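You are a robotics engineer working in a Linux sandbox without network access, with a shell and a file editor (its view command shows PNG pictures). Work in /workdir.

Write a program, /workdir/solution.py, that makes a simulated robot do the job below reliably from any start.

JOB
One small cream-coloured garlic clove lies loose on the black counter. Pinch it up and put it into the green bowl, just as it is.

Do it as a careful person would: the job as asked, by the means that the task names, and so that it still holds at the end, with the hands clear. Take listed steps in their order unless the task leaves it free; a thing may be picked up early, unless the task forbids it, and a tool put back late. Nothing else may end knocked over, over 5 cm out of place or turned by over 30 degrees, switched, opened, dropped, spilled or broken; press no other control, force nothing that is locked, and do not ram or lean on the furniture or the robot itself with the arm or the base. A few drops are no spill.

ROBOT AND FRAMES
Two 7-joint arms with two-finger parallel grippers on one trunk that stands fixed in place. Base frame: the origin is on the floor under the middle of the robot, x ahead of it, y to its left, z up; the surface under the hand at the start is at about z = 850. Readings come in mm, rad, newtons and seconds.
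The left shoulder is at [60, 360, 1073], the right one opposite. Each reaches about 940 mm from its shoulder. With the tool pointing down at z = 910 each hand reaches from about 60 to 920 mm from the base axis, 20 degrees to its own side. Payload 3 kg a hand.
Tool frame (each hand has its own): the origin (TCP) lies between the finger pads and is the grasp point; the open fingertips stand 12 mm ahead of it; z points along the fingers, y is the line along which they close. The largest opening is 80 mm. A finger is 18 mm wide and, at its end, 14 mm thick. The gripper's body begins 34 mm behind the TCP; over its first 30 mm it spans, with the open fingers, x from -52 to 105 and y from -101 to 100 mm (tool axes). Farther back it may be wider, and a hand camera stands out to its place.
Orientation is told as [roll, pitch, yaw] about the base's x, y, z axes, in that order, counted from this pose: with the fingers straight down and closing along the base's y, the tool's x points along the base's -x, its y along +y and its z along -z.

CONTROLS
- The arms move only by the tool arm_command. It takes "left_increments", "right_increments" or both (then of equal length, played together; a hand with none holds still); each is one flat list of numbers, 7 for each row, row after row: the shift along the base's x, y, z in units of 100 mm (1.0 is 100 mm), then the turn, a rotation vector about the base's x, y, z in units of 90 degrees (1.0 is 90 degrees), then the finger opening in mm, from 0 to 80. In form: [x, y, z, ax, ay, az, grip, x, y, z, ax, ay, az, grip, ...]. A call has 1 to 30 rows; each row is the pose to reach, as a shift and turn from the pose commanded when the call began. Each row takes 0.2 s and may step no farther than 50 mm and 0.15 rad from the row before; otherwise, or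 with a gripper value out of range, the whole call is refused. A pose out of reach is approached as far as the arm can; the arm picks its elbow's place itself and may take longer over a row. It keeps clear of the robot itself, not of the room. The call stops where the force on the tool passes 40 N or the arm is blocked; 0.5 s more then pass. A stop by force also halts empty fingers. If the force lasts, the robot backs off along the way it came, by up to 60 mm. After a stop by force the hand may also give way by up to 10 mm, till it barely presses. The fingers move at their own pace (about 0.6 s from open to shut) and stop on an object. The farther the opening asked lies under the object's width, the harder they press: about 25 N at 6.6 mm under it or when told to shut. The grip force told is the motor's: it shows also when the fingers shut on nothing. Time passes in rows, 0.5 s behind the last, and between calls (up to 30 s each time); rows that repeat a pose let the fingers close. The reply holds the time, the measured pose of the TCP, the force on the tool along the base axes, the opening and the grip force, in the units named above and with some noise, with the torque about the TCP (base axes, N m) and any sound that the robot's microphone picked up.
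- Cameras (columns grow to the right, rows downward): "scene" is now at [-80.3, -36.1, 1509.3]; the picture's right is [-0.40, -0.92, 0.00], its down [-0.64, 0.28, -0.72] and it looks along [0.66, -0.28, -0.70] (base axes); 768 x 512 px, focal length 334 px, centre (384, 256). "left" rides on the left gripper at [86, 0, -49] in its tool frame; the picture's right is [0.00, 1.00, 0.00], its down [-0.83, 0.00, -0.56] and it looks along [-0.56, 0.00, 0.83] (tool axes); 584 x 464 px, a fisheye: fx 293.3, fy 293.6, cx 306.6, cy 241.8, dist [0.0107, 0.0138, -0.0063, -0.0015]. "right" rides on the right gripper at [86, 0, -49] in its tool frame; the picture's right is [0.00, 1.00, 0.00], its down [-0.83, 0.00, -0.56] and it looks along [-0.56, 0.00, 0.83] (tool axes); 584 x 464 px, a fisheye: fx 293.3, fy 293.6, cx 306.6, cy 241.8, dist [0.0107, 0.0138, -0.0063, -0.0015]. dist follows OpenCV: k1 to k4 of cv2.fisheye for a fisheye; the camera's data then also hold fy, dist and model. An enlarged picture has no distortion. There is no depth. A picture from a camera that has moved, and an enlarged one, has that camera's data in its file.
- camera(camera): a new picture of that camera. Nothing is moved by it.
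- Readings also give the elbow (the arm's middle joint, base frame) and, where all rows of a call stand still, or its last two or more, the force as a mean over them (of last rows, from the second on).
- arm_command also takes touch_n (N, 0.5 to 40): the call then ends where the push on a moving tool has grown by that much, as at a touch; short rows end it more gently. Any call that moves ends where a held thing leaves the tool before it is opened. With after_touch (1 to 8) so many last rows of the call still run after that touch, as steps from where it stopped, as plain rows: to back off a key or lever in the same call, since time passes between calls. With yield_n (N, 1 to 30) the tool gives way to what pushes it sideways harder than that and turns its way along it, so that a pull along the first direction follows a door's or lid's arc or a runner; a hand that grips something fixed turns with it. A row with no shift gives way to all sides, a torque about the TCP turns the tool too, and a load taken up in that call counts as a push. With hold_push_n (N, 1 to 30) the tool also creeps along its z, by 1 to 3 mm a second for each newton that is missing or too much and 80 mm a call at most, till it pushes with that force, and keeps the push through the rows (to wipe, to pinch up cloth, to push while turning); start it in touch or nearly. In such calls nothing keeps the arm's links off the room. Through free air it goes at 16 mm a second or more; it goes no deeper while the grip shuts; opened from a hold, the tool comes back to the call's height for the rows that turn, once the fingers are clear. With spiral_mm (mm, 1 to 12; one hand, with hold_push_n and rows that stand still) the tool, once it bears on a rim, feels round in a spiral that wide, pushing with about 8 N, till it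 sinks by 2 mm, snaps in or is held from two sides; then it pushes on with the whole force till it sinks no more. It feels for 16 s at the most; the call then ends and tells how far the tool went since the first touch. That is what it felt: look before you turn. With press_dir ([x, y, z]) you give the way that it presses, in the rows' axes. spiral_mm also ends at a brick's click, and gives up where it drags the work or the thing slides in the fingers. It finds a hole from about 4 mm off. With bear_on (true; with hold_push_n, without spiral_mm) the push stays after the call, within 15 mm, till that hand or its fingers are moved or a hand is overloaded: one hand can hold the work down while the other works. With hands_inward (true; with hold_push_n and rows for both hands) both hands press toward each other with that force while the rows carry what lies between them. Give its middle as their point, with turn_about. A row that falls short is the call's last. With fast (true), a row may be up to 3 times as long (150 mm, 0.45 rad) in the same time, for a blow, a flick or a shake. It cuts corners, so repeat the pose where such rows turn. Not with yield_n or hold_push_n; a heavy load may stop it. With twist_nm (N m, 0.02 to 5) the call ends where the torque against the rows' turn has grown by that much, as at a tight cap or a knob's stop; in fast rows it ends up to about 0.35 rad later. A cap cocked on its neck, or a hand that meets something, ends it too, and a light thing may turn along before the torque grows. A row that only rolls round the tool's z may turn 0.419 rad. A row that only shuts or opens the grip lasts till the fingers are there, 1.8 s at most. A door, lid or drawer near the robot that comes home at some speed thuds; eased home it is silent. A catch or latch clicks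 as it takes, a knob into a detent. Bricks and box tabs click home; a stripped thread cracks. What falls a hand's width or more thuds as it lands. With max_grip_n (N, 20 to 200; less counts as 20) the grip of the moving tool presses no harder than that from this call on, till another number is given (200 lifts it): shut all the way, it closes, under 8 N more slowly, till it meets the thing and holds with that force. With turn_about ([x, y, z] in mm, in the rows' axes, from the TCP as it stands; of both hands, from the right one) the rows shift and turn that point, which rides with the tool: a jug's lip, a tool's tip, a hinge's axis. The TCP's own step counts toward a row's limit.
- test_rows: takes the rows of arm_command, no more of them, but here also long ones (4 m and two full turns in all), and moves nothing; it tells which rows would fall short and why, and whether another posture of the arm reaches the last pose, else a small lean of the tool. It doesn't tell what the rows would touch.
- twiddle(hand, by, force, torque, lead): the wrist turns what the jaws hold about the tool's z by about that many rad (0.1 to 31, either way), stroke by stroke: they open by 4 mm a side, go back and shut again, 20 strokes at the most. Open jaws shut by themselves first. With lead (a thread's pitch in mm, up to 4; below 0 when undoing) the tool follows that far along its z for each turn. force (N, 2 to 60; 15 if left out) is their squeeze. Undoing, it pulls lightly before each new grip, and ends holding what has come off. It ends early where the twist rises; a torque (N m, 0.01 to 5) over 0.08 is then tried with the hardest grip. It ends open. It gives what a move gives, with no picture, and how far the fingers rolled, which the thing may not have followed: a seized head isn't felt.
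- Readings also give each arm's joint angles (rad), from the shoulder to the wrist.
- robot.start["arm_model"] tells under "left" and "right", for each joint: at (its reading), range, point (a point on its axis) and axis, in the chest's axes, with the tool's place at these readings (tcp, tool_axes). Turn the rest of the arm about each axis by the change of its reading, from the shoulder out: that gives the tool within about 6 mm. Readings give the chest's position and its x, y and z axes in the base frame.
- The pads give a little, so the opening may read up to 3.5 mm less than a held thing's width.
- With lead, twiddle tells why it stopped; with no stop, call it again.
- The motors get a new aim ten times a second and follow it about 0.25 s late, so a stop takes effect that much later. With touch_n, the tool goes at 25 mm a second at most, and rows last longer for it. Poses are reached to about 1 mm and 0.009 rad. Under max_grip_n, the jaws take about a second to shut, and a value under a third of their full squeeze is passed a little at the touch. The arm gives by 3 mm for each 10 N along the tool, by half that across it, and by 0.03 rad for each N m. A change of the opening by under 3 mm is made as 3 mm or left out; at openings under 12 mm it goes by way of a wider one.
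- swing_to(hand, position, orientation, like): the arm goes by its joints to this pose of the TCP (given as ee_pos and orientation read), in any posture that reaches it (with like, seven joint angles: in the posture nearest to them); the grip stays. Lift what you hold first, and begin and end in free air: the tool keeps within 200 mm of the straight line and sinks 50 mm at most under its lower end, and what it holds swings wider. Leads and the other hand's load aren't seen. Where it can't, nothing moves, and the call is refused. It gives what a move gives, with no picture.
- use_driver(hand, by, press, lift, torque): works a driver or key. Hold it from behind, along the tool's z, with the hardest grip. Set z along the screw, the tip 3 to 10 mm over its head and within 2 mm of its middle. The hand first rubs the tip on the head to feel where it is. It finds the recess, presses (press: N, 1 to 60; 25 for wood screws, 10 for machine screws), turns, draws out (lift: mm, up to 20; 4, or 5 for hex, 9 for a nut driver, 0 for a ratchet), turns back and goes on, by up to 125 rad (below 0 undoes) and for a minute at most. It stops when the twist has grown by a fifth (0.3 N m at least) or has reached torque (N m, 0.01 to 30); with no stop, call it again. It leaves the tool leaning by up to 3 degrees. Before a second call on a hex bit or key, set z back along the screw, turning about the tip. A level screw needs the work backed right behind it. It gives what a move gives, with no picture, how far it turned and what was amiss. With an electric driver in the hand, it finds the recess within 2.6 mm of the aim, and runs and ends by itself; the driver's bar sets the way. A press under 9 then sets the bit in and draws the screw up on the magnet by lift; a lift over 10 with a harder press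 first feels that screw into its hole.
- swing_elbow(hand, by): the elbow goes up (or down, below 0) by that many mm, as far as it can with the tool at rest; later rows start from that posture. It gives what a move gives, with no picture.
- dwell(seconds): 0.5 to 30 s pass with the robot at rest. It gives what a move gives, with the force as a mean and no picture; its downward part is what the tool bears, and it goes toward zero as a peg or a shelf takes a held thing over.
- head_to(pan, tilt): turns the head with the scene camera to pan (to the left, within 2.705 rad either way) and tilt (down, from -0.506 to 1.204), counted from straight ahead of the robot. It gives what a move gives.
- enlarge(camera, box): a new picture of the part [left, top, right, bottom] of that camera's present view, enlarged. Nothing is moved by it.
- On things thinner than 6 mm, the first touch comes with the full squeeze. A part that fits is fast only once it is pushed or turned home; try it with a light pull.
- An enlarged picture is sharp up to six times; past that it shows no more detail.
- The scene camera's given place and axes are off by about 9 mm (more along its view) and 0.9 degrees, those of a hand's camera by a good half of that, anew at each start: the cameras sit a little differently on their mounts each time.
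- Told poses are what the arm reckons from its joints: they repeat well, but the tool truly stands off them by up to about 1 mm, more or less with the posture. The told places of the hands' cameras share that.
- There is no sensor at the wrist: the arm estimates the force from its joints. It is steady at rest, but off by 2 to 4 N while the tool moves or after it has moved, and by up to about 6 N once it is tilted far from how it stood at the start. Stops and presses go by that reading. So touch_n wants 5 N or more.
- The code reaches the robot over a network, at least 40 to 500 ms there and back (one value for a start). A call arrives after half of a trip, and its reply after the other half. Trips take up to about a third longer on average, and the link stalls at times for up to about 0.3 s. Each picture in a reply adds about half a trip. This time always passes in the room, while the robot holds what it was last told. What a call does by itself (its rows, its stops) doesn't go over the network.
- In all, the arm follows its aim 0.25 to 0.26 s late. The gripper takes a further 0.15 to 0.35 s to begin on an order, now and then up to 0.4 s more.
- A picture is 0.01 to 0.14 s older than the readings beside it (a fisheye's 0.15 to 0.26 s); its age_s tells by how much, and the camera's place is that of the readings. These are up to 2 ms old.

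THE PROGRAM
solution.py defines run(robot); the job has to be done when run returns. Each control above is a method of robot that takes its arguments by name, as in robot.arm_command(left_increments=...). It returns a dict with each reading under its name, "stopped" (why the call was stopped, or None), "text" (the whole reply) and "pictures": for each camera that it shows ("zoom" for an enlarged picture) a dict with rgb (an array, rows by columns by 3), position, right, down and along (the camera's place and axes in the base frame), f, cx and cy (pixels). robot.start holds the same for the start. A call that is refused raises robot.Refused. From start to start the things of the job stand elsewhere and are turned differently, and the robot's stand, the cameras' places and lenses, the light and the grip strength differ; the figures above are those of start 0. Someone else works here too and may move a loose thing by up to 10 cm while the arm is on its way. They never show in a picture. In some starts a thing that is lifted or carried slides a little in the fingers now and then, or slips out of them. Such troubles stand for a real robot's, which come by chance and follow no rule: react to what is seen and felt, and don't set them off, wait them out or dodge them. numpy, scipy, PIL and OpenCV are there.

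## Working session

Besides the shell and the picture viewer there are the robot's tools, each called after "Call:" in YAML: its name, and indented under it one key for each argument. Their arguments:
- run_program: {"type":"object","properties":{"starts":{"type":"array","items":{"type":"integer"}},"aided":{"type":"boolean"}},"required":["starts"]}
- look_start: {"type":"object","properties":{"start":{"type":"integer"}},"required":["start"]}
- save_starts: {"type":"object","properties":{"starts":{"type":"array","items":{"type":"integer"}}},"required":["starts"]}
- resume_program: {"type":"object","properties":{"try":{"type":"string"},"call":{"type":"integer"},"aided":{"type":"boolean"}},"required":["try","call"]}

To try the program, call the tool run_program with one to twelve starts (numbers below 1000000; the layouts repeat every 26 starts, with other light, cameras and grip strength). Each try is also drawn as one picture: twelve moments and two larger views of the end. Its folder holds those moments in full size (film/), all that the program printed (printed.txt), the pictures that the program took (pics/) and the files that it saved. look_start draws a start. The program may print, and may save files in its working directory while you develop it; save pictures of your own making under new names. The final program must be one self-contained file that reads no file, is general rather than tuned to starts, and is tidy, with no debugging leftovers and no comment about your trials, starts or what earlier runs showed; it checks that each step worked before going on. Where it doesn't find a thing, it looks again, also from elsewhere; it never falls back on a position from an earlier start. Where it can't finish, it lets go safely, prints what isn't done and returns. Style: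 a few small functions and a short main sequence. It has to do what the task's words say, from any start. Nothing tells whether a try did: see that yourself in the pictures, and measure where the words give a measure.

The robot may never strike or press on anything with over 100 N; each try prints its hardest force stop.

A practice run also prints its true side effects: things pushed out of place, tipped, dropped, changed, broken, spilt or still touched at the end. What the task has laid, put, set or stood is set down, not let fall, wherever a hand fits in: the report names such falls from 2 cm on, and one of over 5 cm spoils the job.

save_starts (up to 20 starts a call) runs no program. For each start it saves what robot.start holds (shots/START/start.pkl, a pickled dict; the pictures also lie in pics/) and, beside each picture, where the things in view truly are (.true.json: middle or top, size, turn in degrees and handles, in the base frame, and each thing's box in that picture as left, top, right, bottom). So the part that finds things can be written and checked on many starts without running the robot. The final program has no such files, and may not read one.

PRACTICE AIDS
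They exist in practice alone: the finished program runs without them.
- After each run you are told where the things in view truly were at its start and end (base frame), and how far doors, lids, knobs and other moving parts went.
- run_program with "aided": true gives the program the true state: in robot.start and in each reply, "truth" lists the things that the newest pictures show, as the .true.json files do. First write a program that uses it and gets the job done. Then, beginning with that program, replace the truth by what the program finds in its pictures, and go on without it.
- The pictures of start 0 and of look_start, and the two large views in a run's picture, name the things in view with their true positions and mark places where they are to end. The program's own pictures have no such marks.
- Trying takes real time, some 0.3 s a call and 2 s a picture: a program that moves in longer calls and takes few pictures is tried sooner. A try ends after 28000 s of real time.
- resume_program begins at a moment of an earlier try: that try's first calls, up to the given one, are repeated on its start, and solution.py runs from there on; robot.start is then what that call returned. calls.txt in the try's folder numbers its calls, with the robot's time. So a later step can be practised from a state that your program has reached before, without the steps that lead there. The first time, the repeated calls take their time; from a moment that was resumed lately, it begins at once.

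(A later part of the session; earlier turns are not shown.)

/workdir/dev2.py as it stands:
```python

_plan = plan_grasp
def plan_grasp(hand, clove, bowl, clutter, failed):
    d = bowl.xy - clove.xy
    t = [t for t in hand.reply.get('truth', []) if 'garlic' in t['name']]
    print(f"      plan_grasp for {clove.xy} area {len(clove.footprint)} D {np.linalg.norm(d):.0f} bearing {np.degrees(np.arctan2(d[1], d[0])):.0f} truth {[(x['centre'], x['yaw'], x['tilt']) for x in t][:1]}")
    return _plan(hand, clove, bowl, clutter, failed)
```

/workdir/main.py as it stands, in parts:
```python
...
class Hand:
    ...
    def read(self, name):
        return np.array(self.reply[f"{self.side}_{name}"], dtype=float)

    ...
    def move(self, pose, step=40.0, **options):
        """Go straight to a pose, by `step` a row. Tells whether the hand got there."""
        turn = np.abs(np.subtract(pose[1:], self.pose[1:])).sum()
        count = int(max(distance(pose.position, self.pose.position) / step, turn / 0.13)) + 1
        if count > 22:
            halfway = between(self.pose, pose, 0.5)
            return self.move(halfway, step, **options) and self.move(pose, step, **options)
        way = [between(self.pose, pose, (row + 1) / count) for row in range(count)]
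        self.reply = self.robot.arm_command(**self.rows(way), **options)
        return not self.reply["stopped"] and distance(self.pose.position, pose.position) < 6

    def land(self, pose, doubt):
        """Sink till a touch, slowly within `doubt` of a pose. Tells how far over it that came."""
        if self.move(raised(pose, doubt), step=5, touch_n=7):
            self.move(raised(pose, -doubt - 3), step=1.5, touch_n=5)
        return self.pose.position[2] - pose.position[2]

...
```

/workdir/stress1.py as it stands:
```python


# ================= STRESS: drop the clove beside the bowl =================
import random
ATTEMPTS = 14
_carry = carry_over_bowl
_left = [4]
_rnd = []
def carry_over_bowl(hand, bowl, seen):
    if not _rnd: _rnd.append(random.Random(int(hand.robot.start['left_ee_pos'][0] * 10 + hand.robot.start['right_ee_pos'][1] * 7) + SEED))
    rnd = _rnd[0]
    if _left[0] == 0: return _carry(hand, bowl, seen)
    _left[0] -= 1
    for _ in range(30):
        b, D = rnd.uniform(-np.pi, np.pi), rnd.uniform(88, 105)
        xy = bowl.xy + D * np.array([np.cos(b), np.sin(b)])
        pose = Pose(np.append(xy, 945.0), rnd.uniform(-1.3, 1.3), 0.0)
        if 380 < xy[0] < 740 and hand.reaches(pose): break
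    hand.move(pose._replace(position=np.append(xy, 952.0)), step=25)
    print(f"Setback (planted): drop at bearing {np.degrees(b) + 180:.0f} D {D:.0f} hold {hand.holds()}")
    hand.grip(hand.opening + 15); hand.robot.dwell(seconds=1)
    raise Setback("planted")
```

```bash
cd /workdir && cut -c1-330 runs/031_start1/log.txt | sed -n 12,45p; cut -c1-200 runs/031_start4/log.txt | sed -n 12,50p
```

```text
      plan_grasp for [417.7  29.4] area 4907 D 165 bearing -95 truth [([417.0, 28.0, 856.0], -90.0, 90)]
      plan_grasp -> [415.9  31.2 862. ] yaw -100 lean 0 op 39.1 (0.7s)
 13 t22.3 r n19 {} pos [417.4, 31.6, 950.6] ori [0.003, -0.002, -1.74] F [-1.9, 0.5, -0.4] ask 39.1 gap 39.2 gf 0.0  
      bowl_has_moved -> False (0.0s)
      find_clove_near -> [419.1  30.3] (0.0s)
 15 t26.8 r n17 {'touch_n': 7} pos [416.0, 30.9, 865.9] ori [0.004, -0.003, -1.749] F [-0.9, 1.5, 0.4] ask 39.1 gap 39.2 gf 0.0  
 16 t28.6 r n8 {'touch_n': 5} pos [415.2, 31.0, 862.9] ori [-0.002, 0.002, -1.749] F [-1.1, 1.8, 0.2] ask 39.1 gap 39.1 gf 0.0 stopped in row 5 (right hand): the force on the tool changed by as much as was asked; the commanded pose now lies on the row's line, as far along as the tool got 
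 17 t30.0 r n1 {'max_grip_n': 20} pos [415.2, 31.0, 862.9] ori [-0.002, 0.004, -1.749] F [-0.8, 1.7, -0.3] ask 36.1 gap 36.1 gf 0.0  
 18 t31.5 r n1 {'max_grip_n': 20} pos [415.2, 31.0, 862.9] ori [-0.002, 0.004, -1.749] F [-0.8, 1.9, -0.4] ask 33.1 gap 33.1 gf 0.0  
 19 t32.9 r n1 {'max_grip_n': 20} pos [415.2, 31.0, 862.9] ori [-0.002, 0.004, -1.749] F [-0.8, 1.8, -0.4] ask 30.1 gap 30.1 gf 0.0  
 20 t34.4 r n1 {'max_grip_n': 20} pos [415.2, 31.0, 863.0] ori [-0.004, 0.004, -1.749] F [-0.8, 1.7, -0.1] ask 27.1 gap 27.7 gf 1.9  
 21 t35.5 r n1 {'max_grip_n': 20} pos [415.2, 31.0, 863.1] ori [-0.004, 0.004, -1.749] F [-0.8, 1.7, -0.4] ask 24.1 gap 27.7 gf 10.1  
 22 t37.8 r n8 {} pos [416.2, 31.0, 950.1] ori [-0.002, -0.003, -1.74] F [-0.6, 0.5, -1.6] ask 24.1 gap 27.7 gf 10.3  
 22    TRUTH garlic husk [416.  28. 856.] -> [417.0, 28.0, 943.0] yaw -87.0 tilt 90
 24 t41.6 r n14 {} pos [404.1, -134.3, 949.6] ori [0.002, 0.0, -0.009] F [-0.3, 0.7, -1.1] ask 24.1 gap 27.7 gf 10.2  
 24    TRUTH garlic husk [417.  28. 943.] -> [407.0, -133.0, 943.0] yaw 12.0 tilt 90
      find_bowl -> [ 405.5 -134. ] R 74.2 (0.0s)
 27 t45.4 r n12 {'touch_n': 7} pos [405.8, -134.2, 890.8] ori [0.002, 0.0, 0.008] F [-1.4, 0.3, 0.9] ask 24.1 gap 27.7 gf 9.9  
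 27    TRUTH garlic husk [ 407. -133.  943.] -> [408.0, -133.0, 884.0] yaw 13.0 tilt 90
 28 t47.5 r n13 {'touch_n': 5} pos [406.3, -134.5, 884.0] ori [0.0, 0.0, 0.0] F [-1.5, 0.2, -0.4] ask 24.1 gap 27.7 gf 10.5 stopped in row 7 (right hand): the force on the tool passed its limit at 40 N (the readings are from after the stop); the commanded pose is now the measured one 
 28    TRUTH garlic husk [ 408. -133.  884.] -> [409.0, -133.0, 877.0] yaw 12.0 tilt 90
 29 t48.6 r n1 {'max_grip_n': 20} pos [406.3, -134.5, 884.0] ori [0.0, 0.0, 0.0] F [-1.5, 0.3, -0.7] ask 40.0 gap 39.7 gf 0.1  
 29    TRUTH garlic husk [ 409. -133.  877.] -> [409.0, -133.0, 860.0] yaw 13.0 tilt 90
 30 t50.6 r n6 {} pos [406.1, -134.9, 964.4] ori [0.0, 0.0, 0.0] F [-0.5, 0.6, -1.8] ask 40.0 gap 39.7 gf 0.1  
 31 t51.9 r n1 {'max_grip_n': 20} pos [406.2, -134.9, 964.2] ori [0.0, 0.0, 0.0] F [-0.6, 0.6, -1.9] ask 80.0 gap 79.7 gf 0.1  
 33 t53.9 r n5 {} pos [450.0, -134.3, 1061.5] ori [-0.001, 0.588, 0.005] F [-1.2, 0.8, -0.2] ask 80.0 gap 79.7 gf 0.1  
      find_bowl -> [ 403.7 -132.7] R 76.0 (0.0s)
      clove_lies_in -> True (0.0s)
 35 t56.9 r n9 {} pos [449.5, -449.6, 1200.6] ori [0.005, -0.002, 0.002] F [-1.3, 1.4, -0.5] ask 80.0 gap 79.7 gf 0.0  
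Done: the clove lies in the green bowl.
      plan_grasp for [466.3  30.8] area 4517 D 95 bearing -45 truth [([467.0, 28.0, 856.0], -90.0, 90)]
      plan_grasp -> [462.2  31.2 864.8] yaw 170 lean 46 op 28.2 (0.7s)
 13 t18.8 r n13 {} pos [433.1, 50.0, 957.5] ori [0.005, 0.7, 1.492] F [0.1, 1.1, -1.7] ask 28.2 gap 28.2 gf 0.0  
 14 t22.2 r n13 {} pos [371.7, 46.7, 953.1] ori [0.002, 0.797, 2.97] F [-1.1, -1.2, 0.1] ask 28.2 gap 28.2 gf 0.1  
      bowl_has_moved -> False (0.0s)
      find_clove_near -> [470.8  29.3] (0.0s)
 16 t26.2 r n13 {'touch_n': 7} pos [417.4, 39.2, 911.5] ori [0.002, 0.796, 2.967] F [-2.8, -1.2, -0.3] ask 28.2 gap 28.2 gf 0.1  
 17 t29.7 r n13 {'touch_n': 7} pos [461.8, 30.9, 868.6] ori [-0.002, 0.805, 2.965] F [-0.7, -1.2, 0.0] ask 28.2 gap 28.2 gf 0.0  
 18 t31.8 r n8 {'touch_n': 5} pos [461.5, 31.6, 865.1] ori [0.0, 0.801, 2.965] F [0.1, -0.6, 0.3] ask 28.2 gap 28.2 gf 0.1 stopped in row 6 (right hand): the force on the tool changed by as much as wa
 19 t33.4 r n1 {'max_grip_n': 20} pos [461.6, 31.6, 865.1] ori [0.0, 0.801, 2.965] F [0.2, -0.6, 0.4] ask 25.2 gap 25.3 gf 0.2  
 20 t35.0 r n1 {'max_grip_n': 20} pos [461.6, 31.6, 865.1] ori [0.0, 0.801, 2.965] F [0.2, -0.6, 0.3] ask 22.2 gap 22.3 gf 0.0  
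 21 t36.6 r n1 {'max_grip_n': 20} pos [461.6, 31.6, 865.1] ori [0.0, 0.801, 2.965] F [0.3, -0.7, 0.4] ask 19.2 gap 19.4 gf 0.0  
 22 t38.1 r n1 {'max_grip_n': 20} pos [461.6, 31.6, 865.1] ori [0.0, 0.801, 2.965] F [0.1, -0.7, 0.3] ask 16.2 gap 16.3 gf 0.1  
 23 t39.7 r n1 {'max_grip_n': 20} pos [461.6, 31.6, 865.1] ori [0.0, 0.801, 2.965] F [0.1, -0.6, 0.3] ask 13.2 gap 13.4 gf 0.7  
 24 t41.3 r n1 {'max_grip_n': 20} pos [461.6, 31.6, 865.2] ori [0.0, 0.801, 2.965] F [0.0, -0.8, 0.8] ask 10.2 gap 13.3 gf 12.2  
 25 t44.4 r n11 {} pos [372.8, 46.7, 952.4] ori [0.0, 0.801, 2.965] F [-0.3, -0.6, 0.3] ask 10.2 gap 13.3 gf 12.2  
 25    TRUTH garlic husk [468.  30. 856.] -> [379.0, 45.0, 943.0] yaw -92.0 tilt 90
 27 t48.7 r n15 {} pos [452.7, 5.8, 952.2] ori [0.0, 0.4, 1.485] F [-1.1, 0.9, 0.1] ask 10.2 gap 13.3 gf 12.1  
 27    TRUTH garlic husk [379.  45. 944.] -> [452.0, 3.0, 941.0] yaw 178.0 tilt 67
 28 t52.6 r n15 {} pos [534.4, -35.8, 950.8] ori [-0.003, 0.002, 0.002] F [-1.0, 0.0, 0.9] ask 10.2 gap 13.3 gf 12.2  
 28    TRUTH garlic husk [452.   3. 941.] -> [536.0, -35.0, 940.0] yaw 86.0 tilt 45
      find_bowl -> [534.4 -36.1] R 75.1 (0.0s)
 31 t56.8 r n12 {'touch_n': 7} pos [534.1, -36.1, 891.5] ori [0.003, -0.007, -0.005] F [-0.6, -0.2, 0.7] ask 10.2 gap 13.3 gf 12.2  
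 31    TRUTH garlic husk [536. -35. 940.] -> [536.0, -35.0, 881.0] yaw 86.0 tilt 44
 32 t59.4 r n13 {'touch_n': 5} pos [534.6, -35.6, 883.8] ori [0.0, -0.004, 0.0] F [0.0, -1.4, 0.2] ask 10.2 gap 13.3 gf 12.2 stopped in row 9 (right hand): the force on the tool changed by as much as 
 32    TRUTH garlic husk [536. -35. 881.] -> [537.0, -35.0, 873.0] yaw 86.0 tilt 44
 33 t60.8 r n1 {'max_grip_n': 20} pos [534.6, -35.5, 883.8] ori [0.0, -0.004, 0.0] F [0.0, -1.2, -0.4] ask 40.0 gap 40.1 gf 0.1  
 33    TRUTH garlic husk [537. -35. 873.] -> [547.0, -37.0, 860.0] yaw 102.0 tilt 90
 34 t62.9 r n6 {} pos [534.3, -36.2, 964.2] ori [0.0, -0.004, 0.0] F [0.4, 0.8, -1.2] ask 40.0 gap 40.1 gf 0.1  
 35 t64.4 r n1 {'max_grip_n': 20} pos [534.4, -36.1, 964.0] ori [0.0, -0.004, 0.0] F [0.3, 0.7, -1.3] ask 80.0 gap 80.1 gf 0.0  
 37 t66.6 r n5 {} pos [577.7, -35.9, 1061.2] ori [0.0, 0.59, 0.003] F [0.9, 0.0, -1.4] ask 80.0 gap 80.1 gf 0.0  
      find_bowl -> [533.7 -35. ] R 76.4 (0.0s)
      clove_lies_in -> True (0.0s)
 39 t70.4 r n12 {} pos [450.8, -450.7, 1199.9] ori [0.0, 0.005, 0.002] F [-0.8, -0.6, 0.0] ask 80.0 gap 80.1 gf 0.0  
Done: the clove lies in the green bowl.
```

View /workdir/runs/031_start1/film.png

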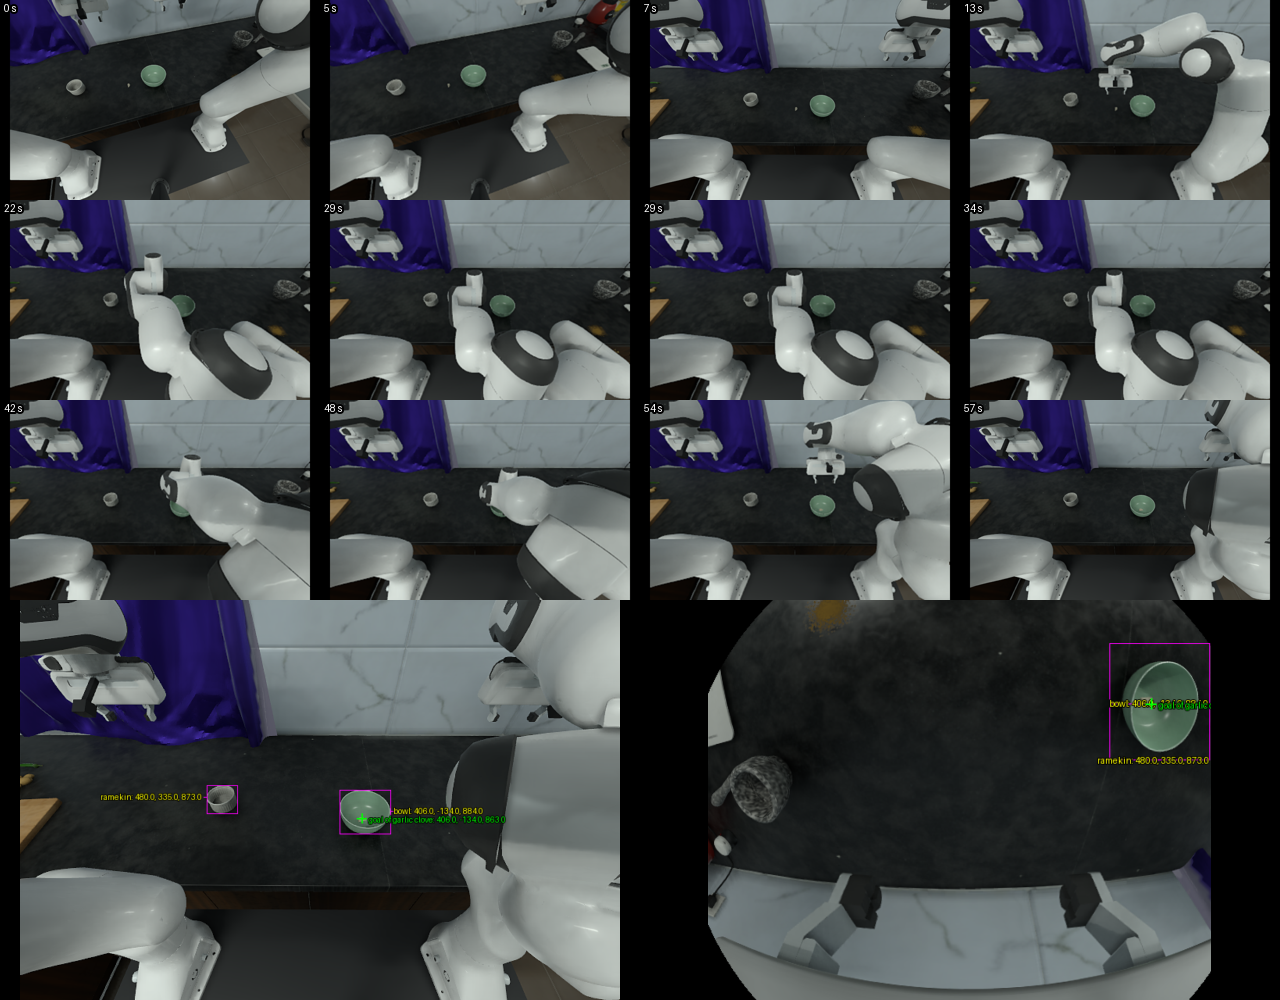

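```bash
cd /workdir && grep -h "touch_n': 5" runs/0*/log.txt | awk '{z=0; for(i=1;i<=NF;i++) if($i=="ori"){z=$(i-1)}; gsub(/\]/,"",z); k=(z>875)?"rim":"counter"; s=($0 ~ /passed its limit/)?"limit":(($0 ~ /changed by/)?"touch":"none"); print k,s}' | sort | uniq -c; grep -H "passed its limit" runs/0*/log.txt | cut -c1-200; grep -h "touch_n': 5" runs/0*/log.txt | awk '{z=0; for(i=1;i<=NF;i++) if($i=="ori"){z=$(i-1)}; gsub(/\]/,"",z); if(z>875) print z}' | sort -n | tr '\n' ' '
```

```text
     90 counter touch
      1 rim limit
     37 rim touch
runs/012_start6/log.txt: 22 t26.7 r n1 {'max_grip_n': 20} pos [419.8, 127.7, 862.5] ori [0.002, 0.002, 0.001] F [-2.6, 1.3, -0.2] ask 14.2 gap 15.6 gf 4.3 stopped in row 1 (right hand): the force on t
runs/026_start3/log.txt: 51 t68.9 l n1 {'max_grip_n': 20} pos [637.5, 211.4, 865.3] ori [0.005, 0.595, 1.918] F [-1.4, -2.6, -1.4] ask 15.0 gap 14.5 gf 0.3 stopped in row 1 (left hand): the force on t
runs/031_start1/log.txt: 28 t47.5 r n13 {'touch_n': 5} pos [406.3, -134.5, 884.0] ori [0.0, 0.0, 0.0] F [-1.5, 0.2, -0.4] ask 24.1 gap 27.7 gf 10.5 stopped in row 7 (right hand): the force on the tool
883.4 883.5 883.7 883.7 883.7 883.8 883.8 883.8 883.8 883.8 883.8 883.8 883.9 883.9 883.9 883.9 883.9 884.0 884.0 884.0 884.0 884.0 884.0 884.0 884.0 884.0 884.1 884.2 884.2 884.2 884.2 884.2 884.3 884.3 884.4 884.4 884.5 884.5 
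```

```bash
cd /workdir && python3 - <<'EOF'
s=open('main.py').read()
def rep(a,b):
    global s
    assert s.count(a)==1,(s.count(a),a)
    s=s.replace(a,b)
rep('if count > 22:','if count > 30 or turn > 2.8:')
rep('step=1.5, touch_n=5','step=0.75, touch_n=5')
open('main.py','w').write(s)
EOF
(cat main.py stress1.py; echo SEED=2; cat dev.py dev2.py) > solution.py
```

```text
(no output)
```

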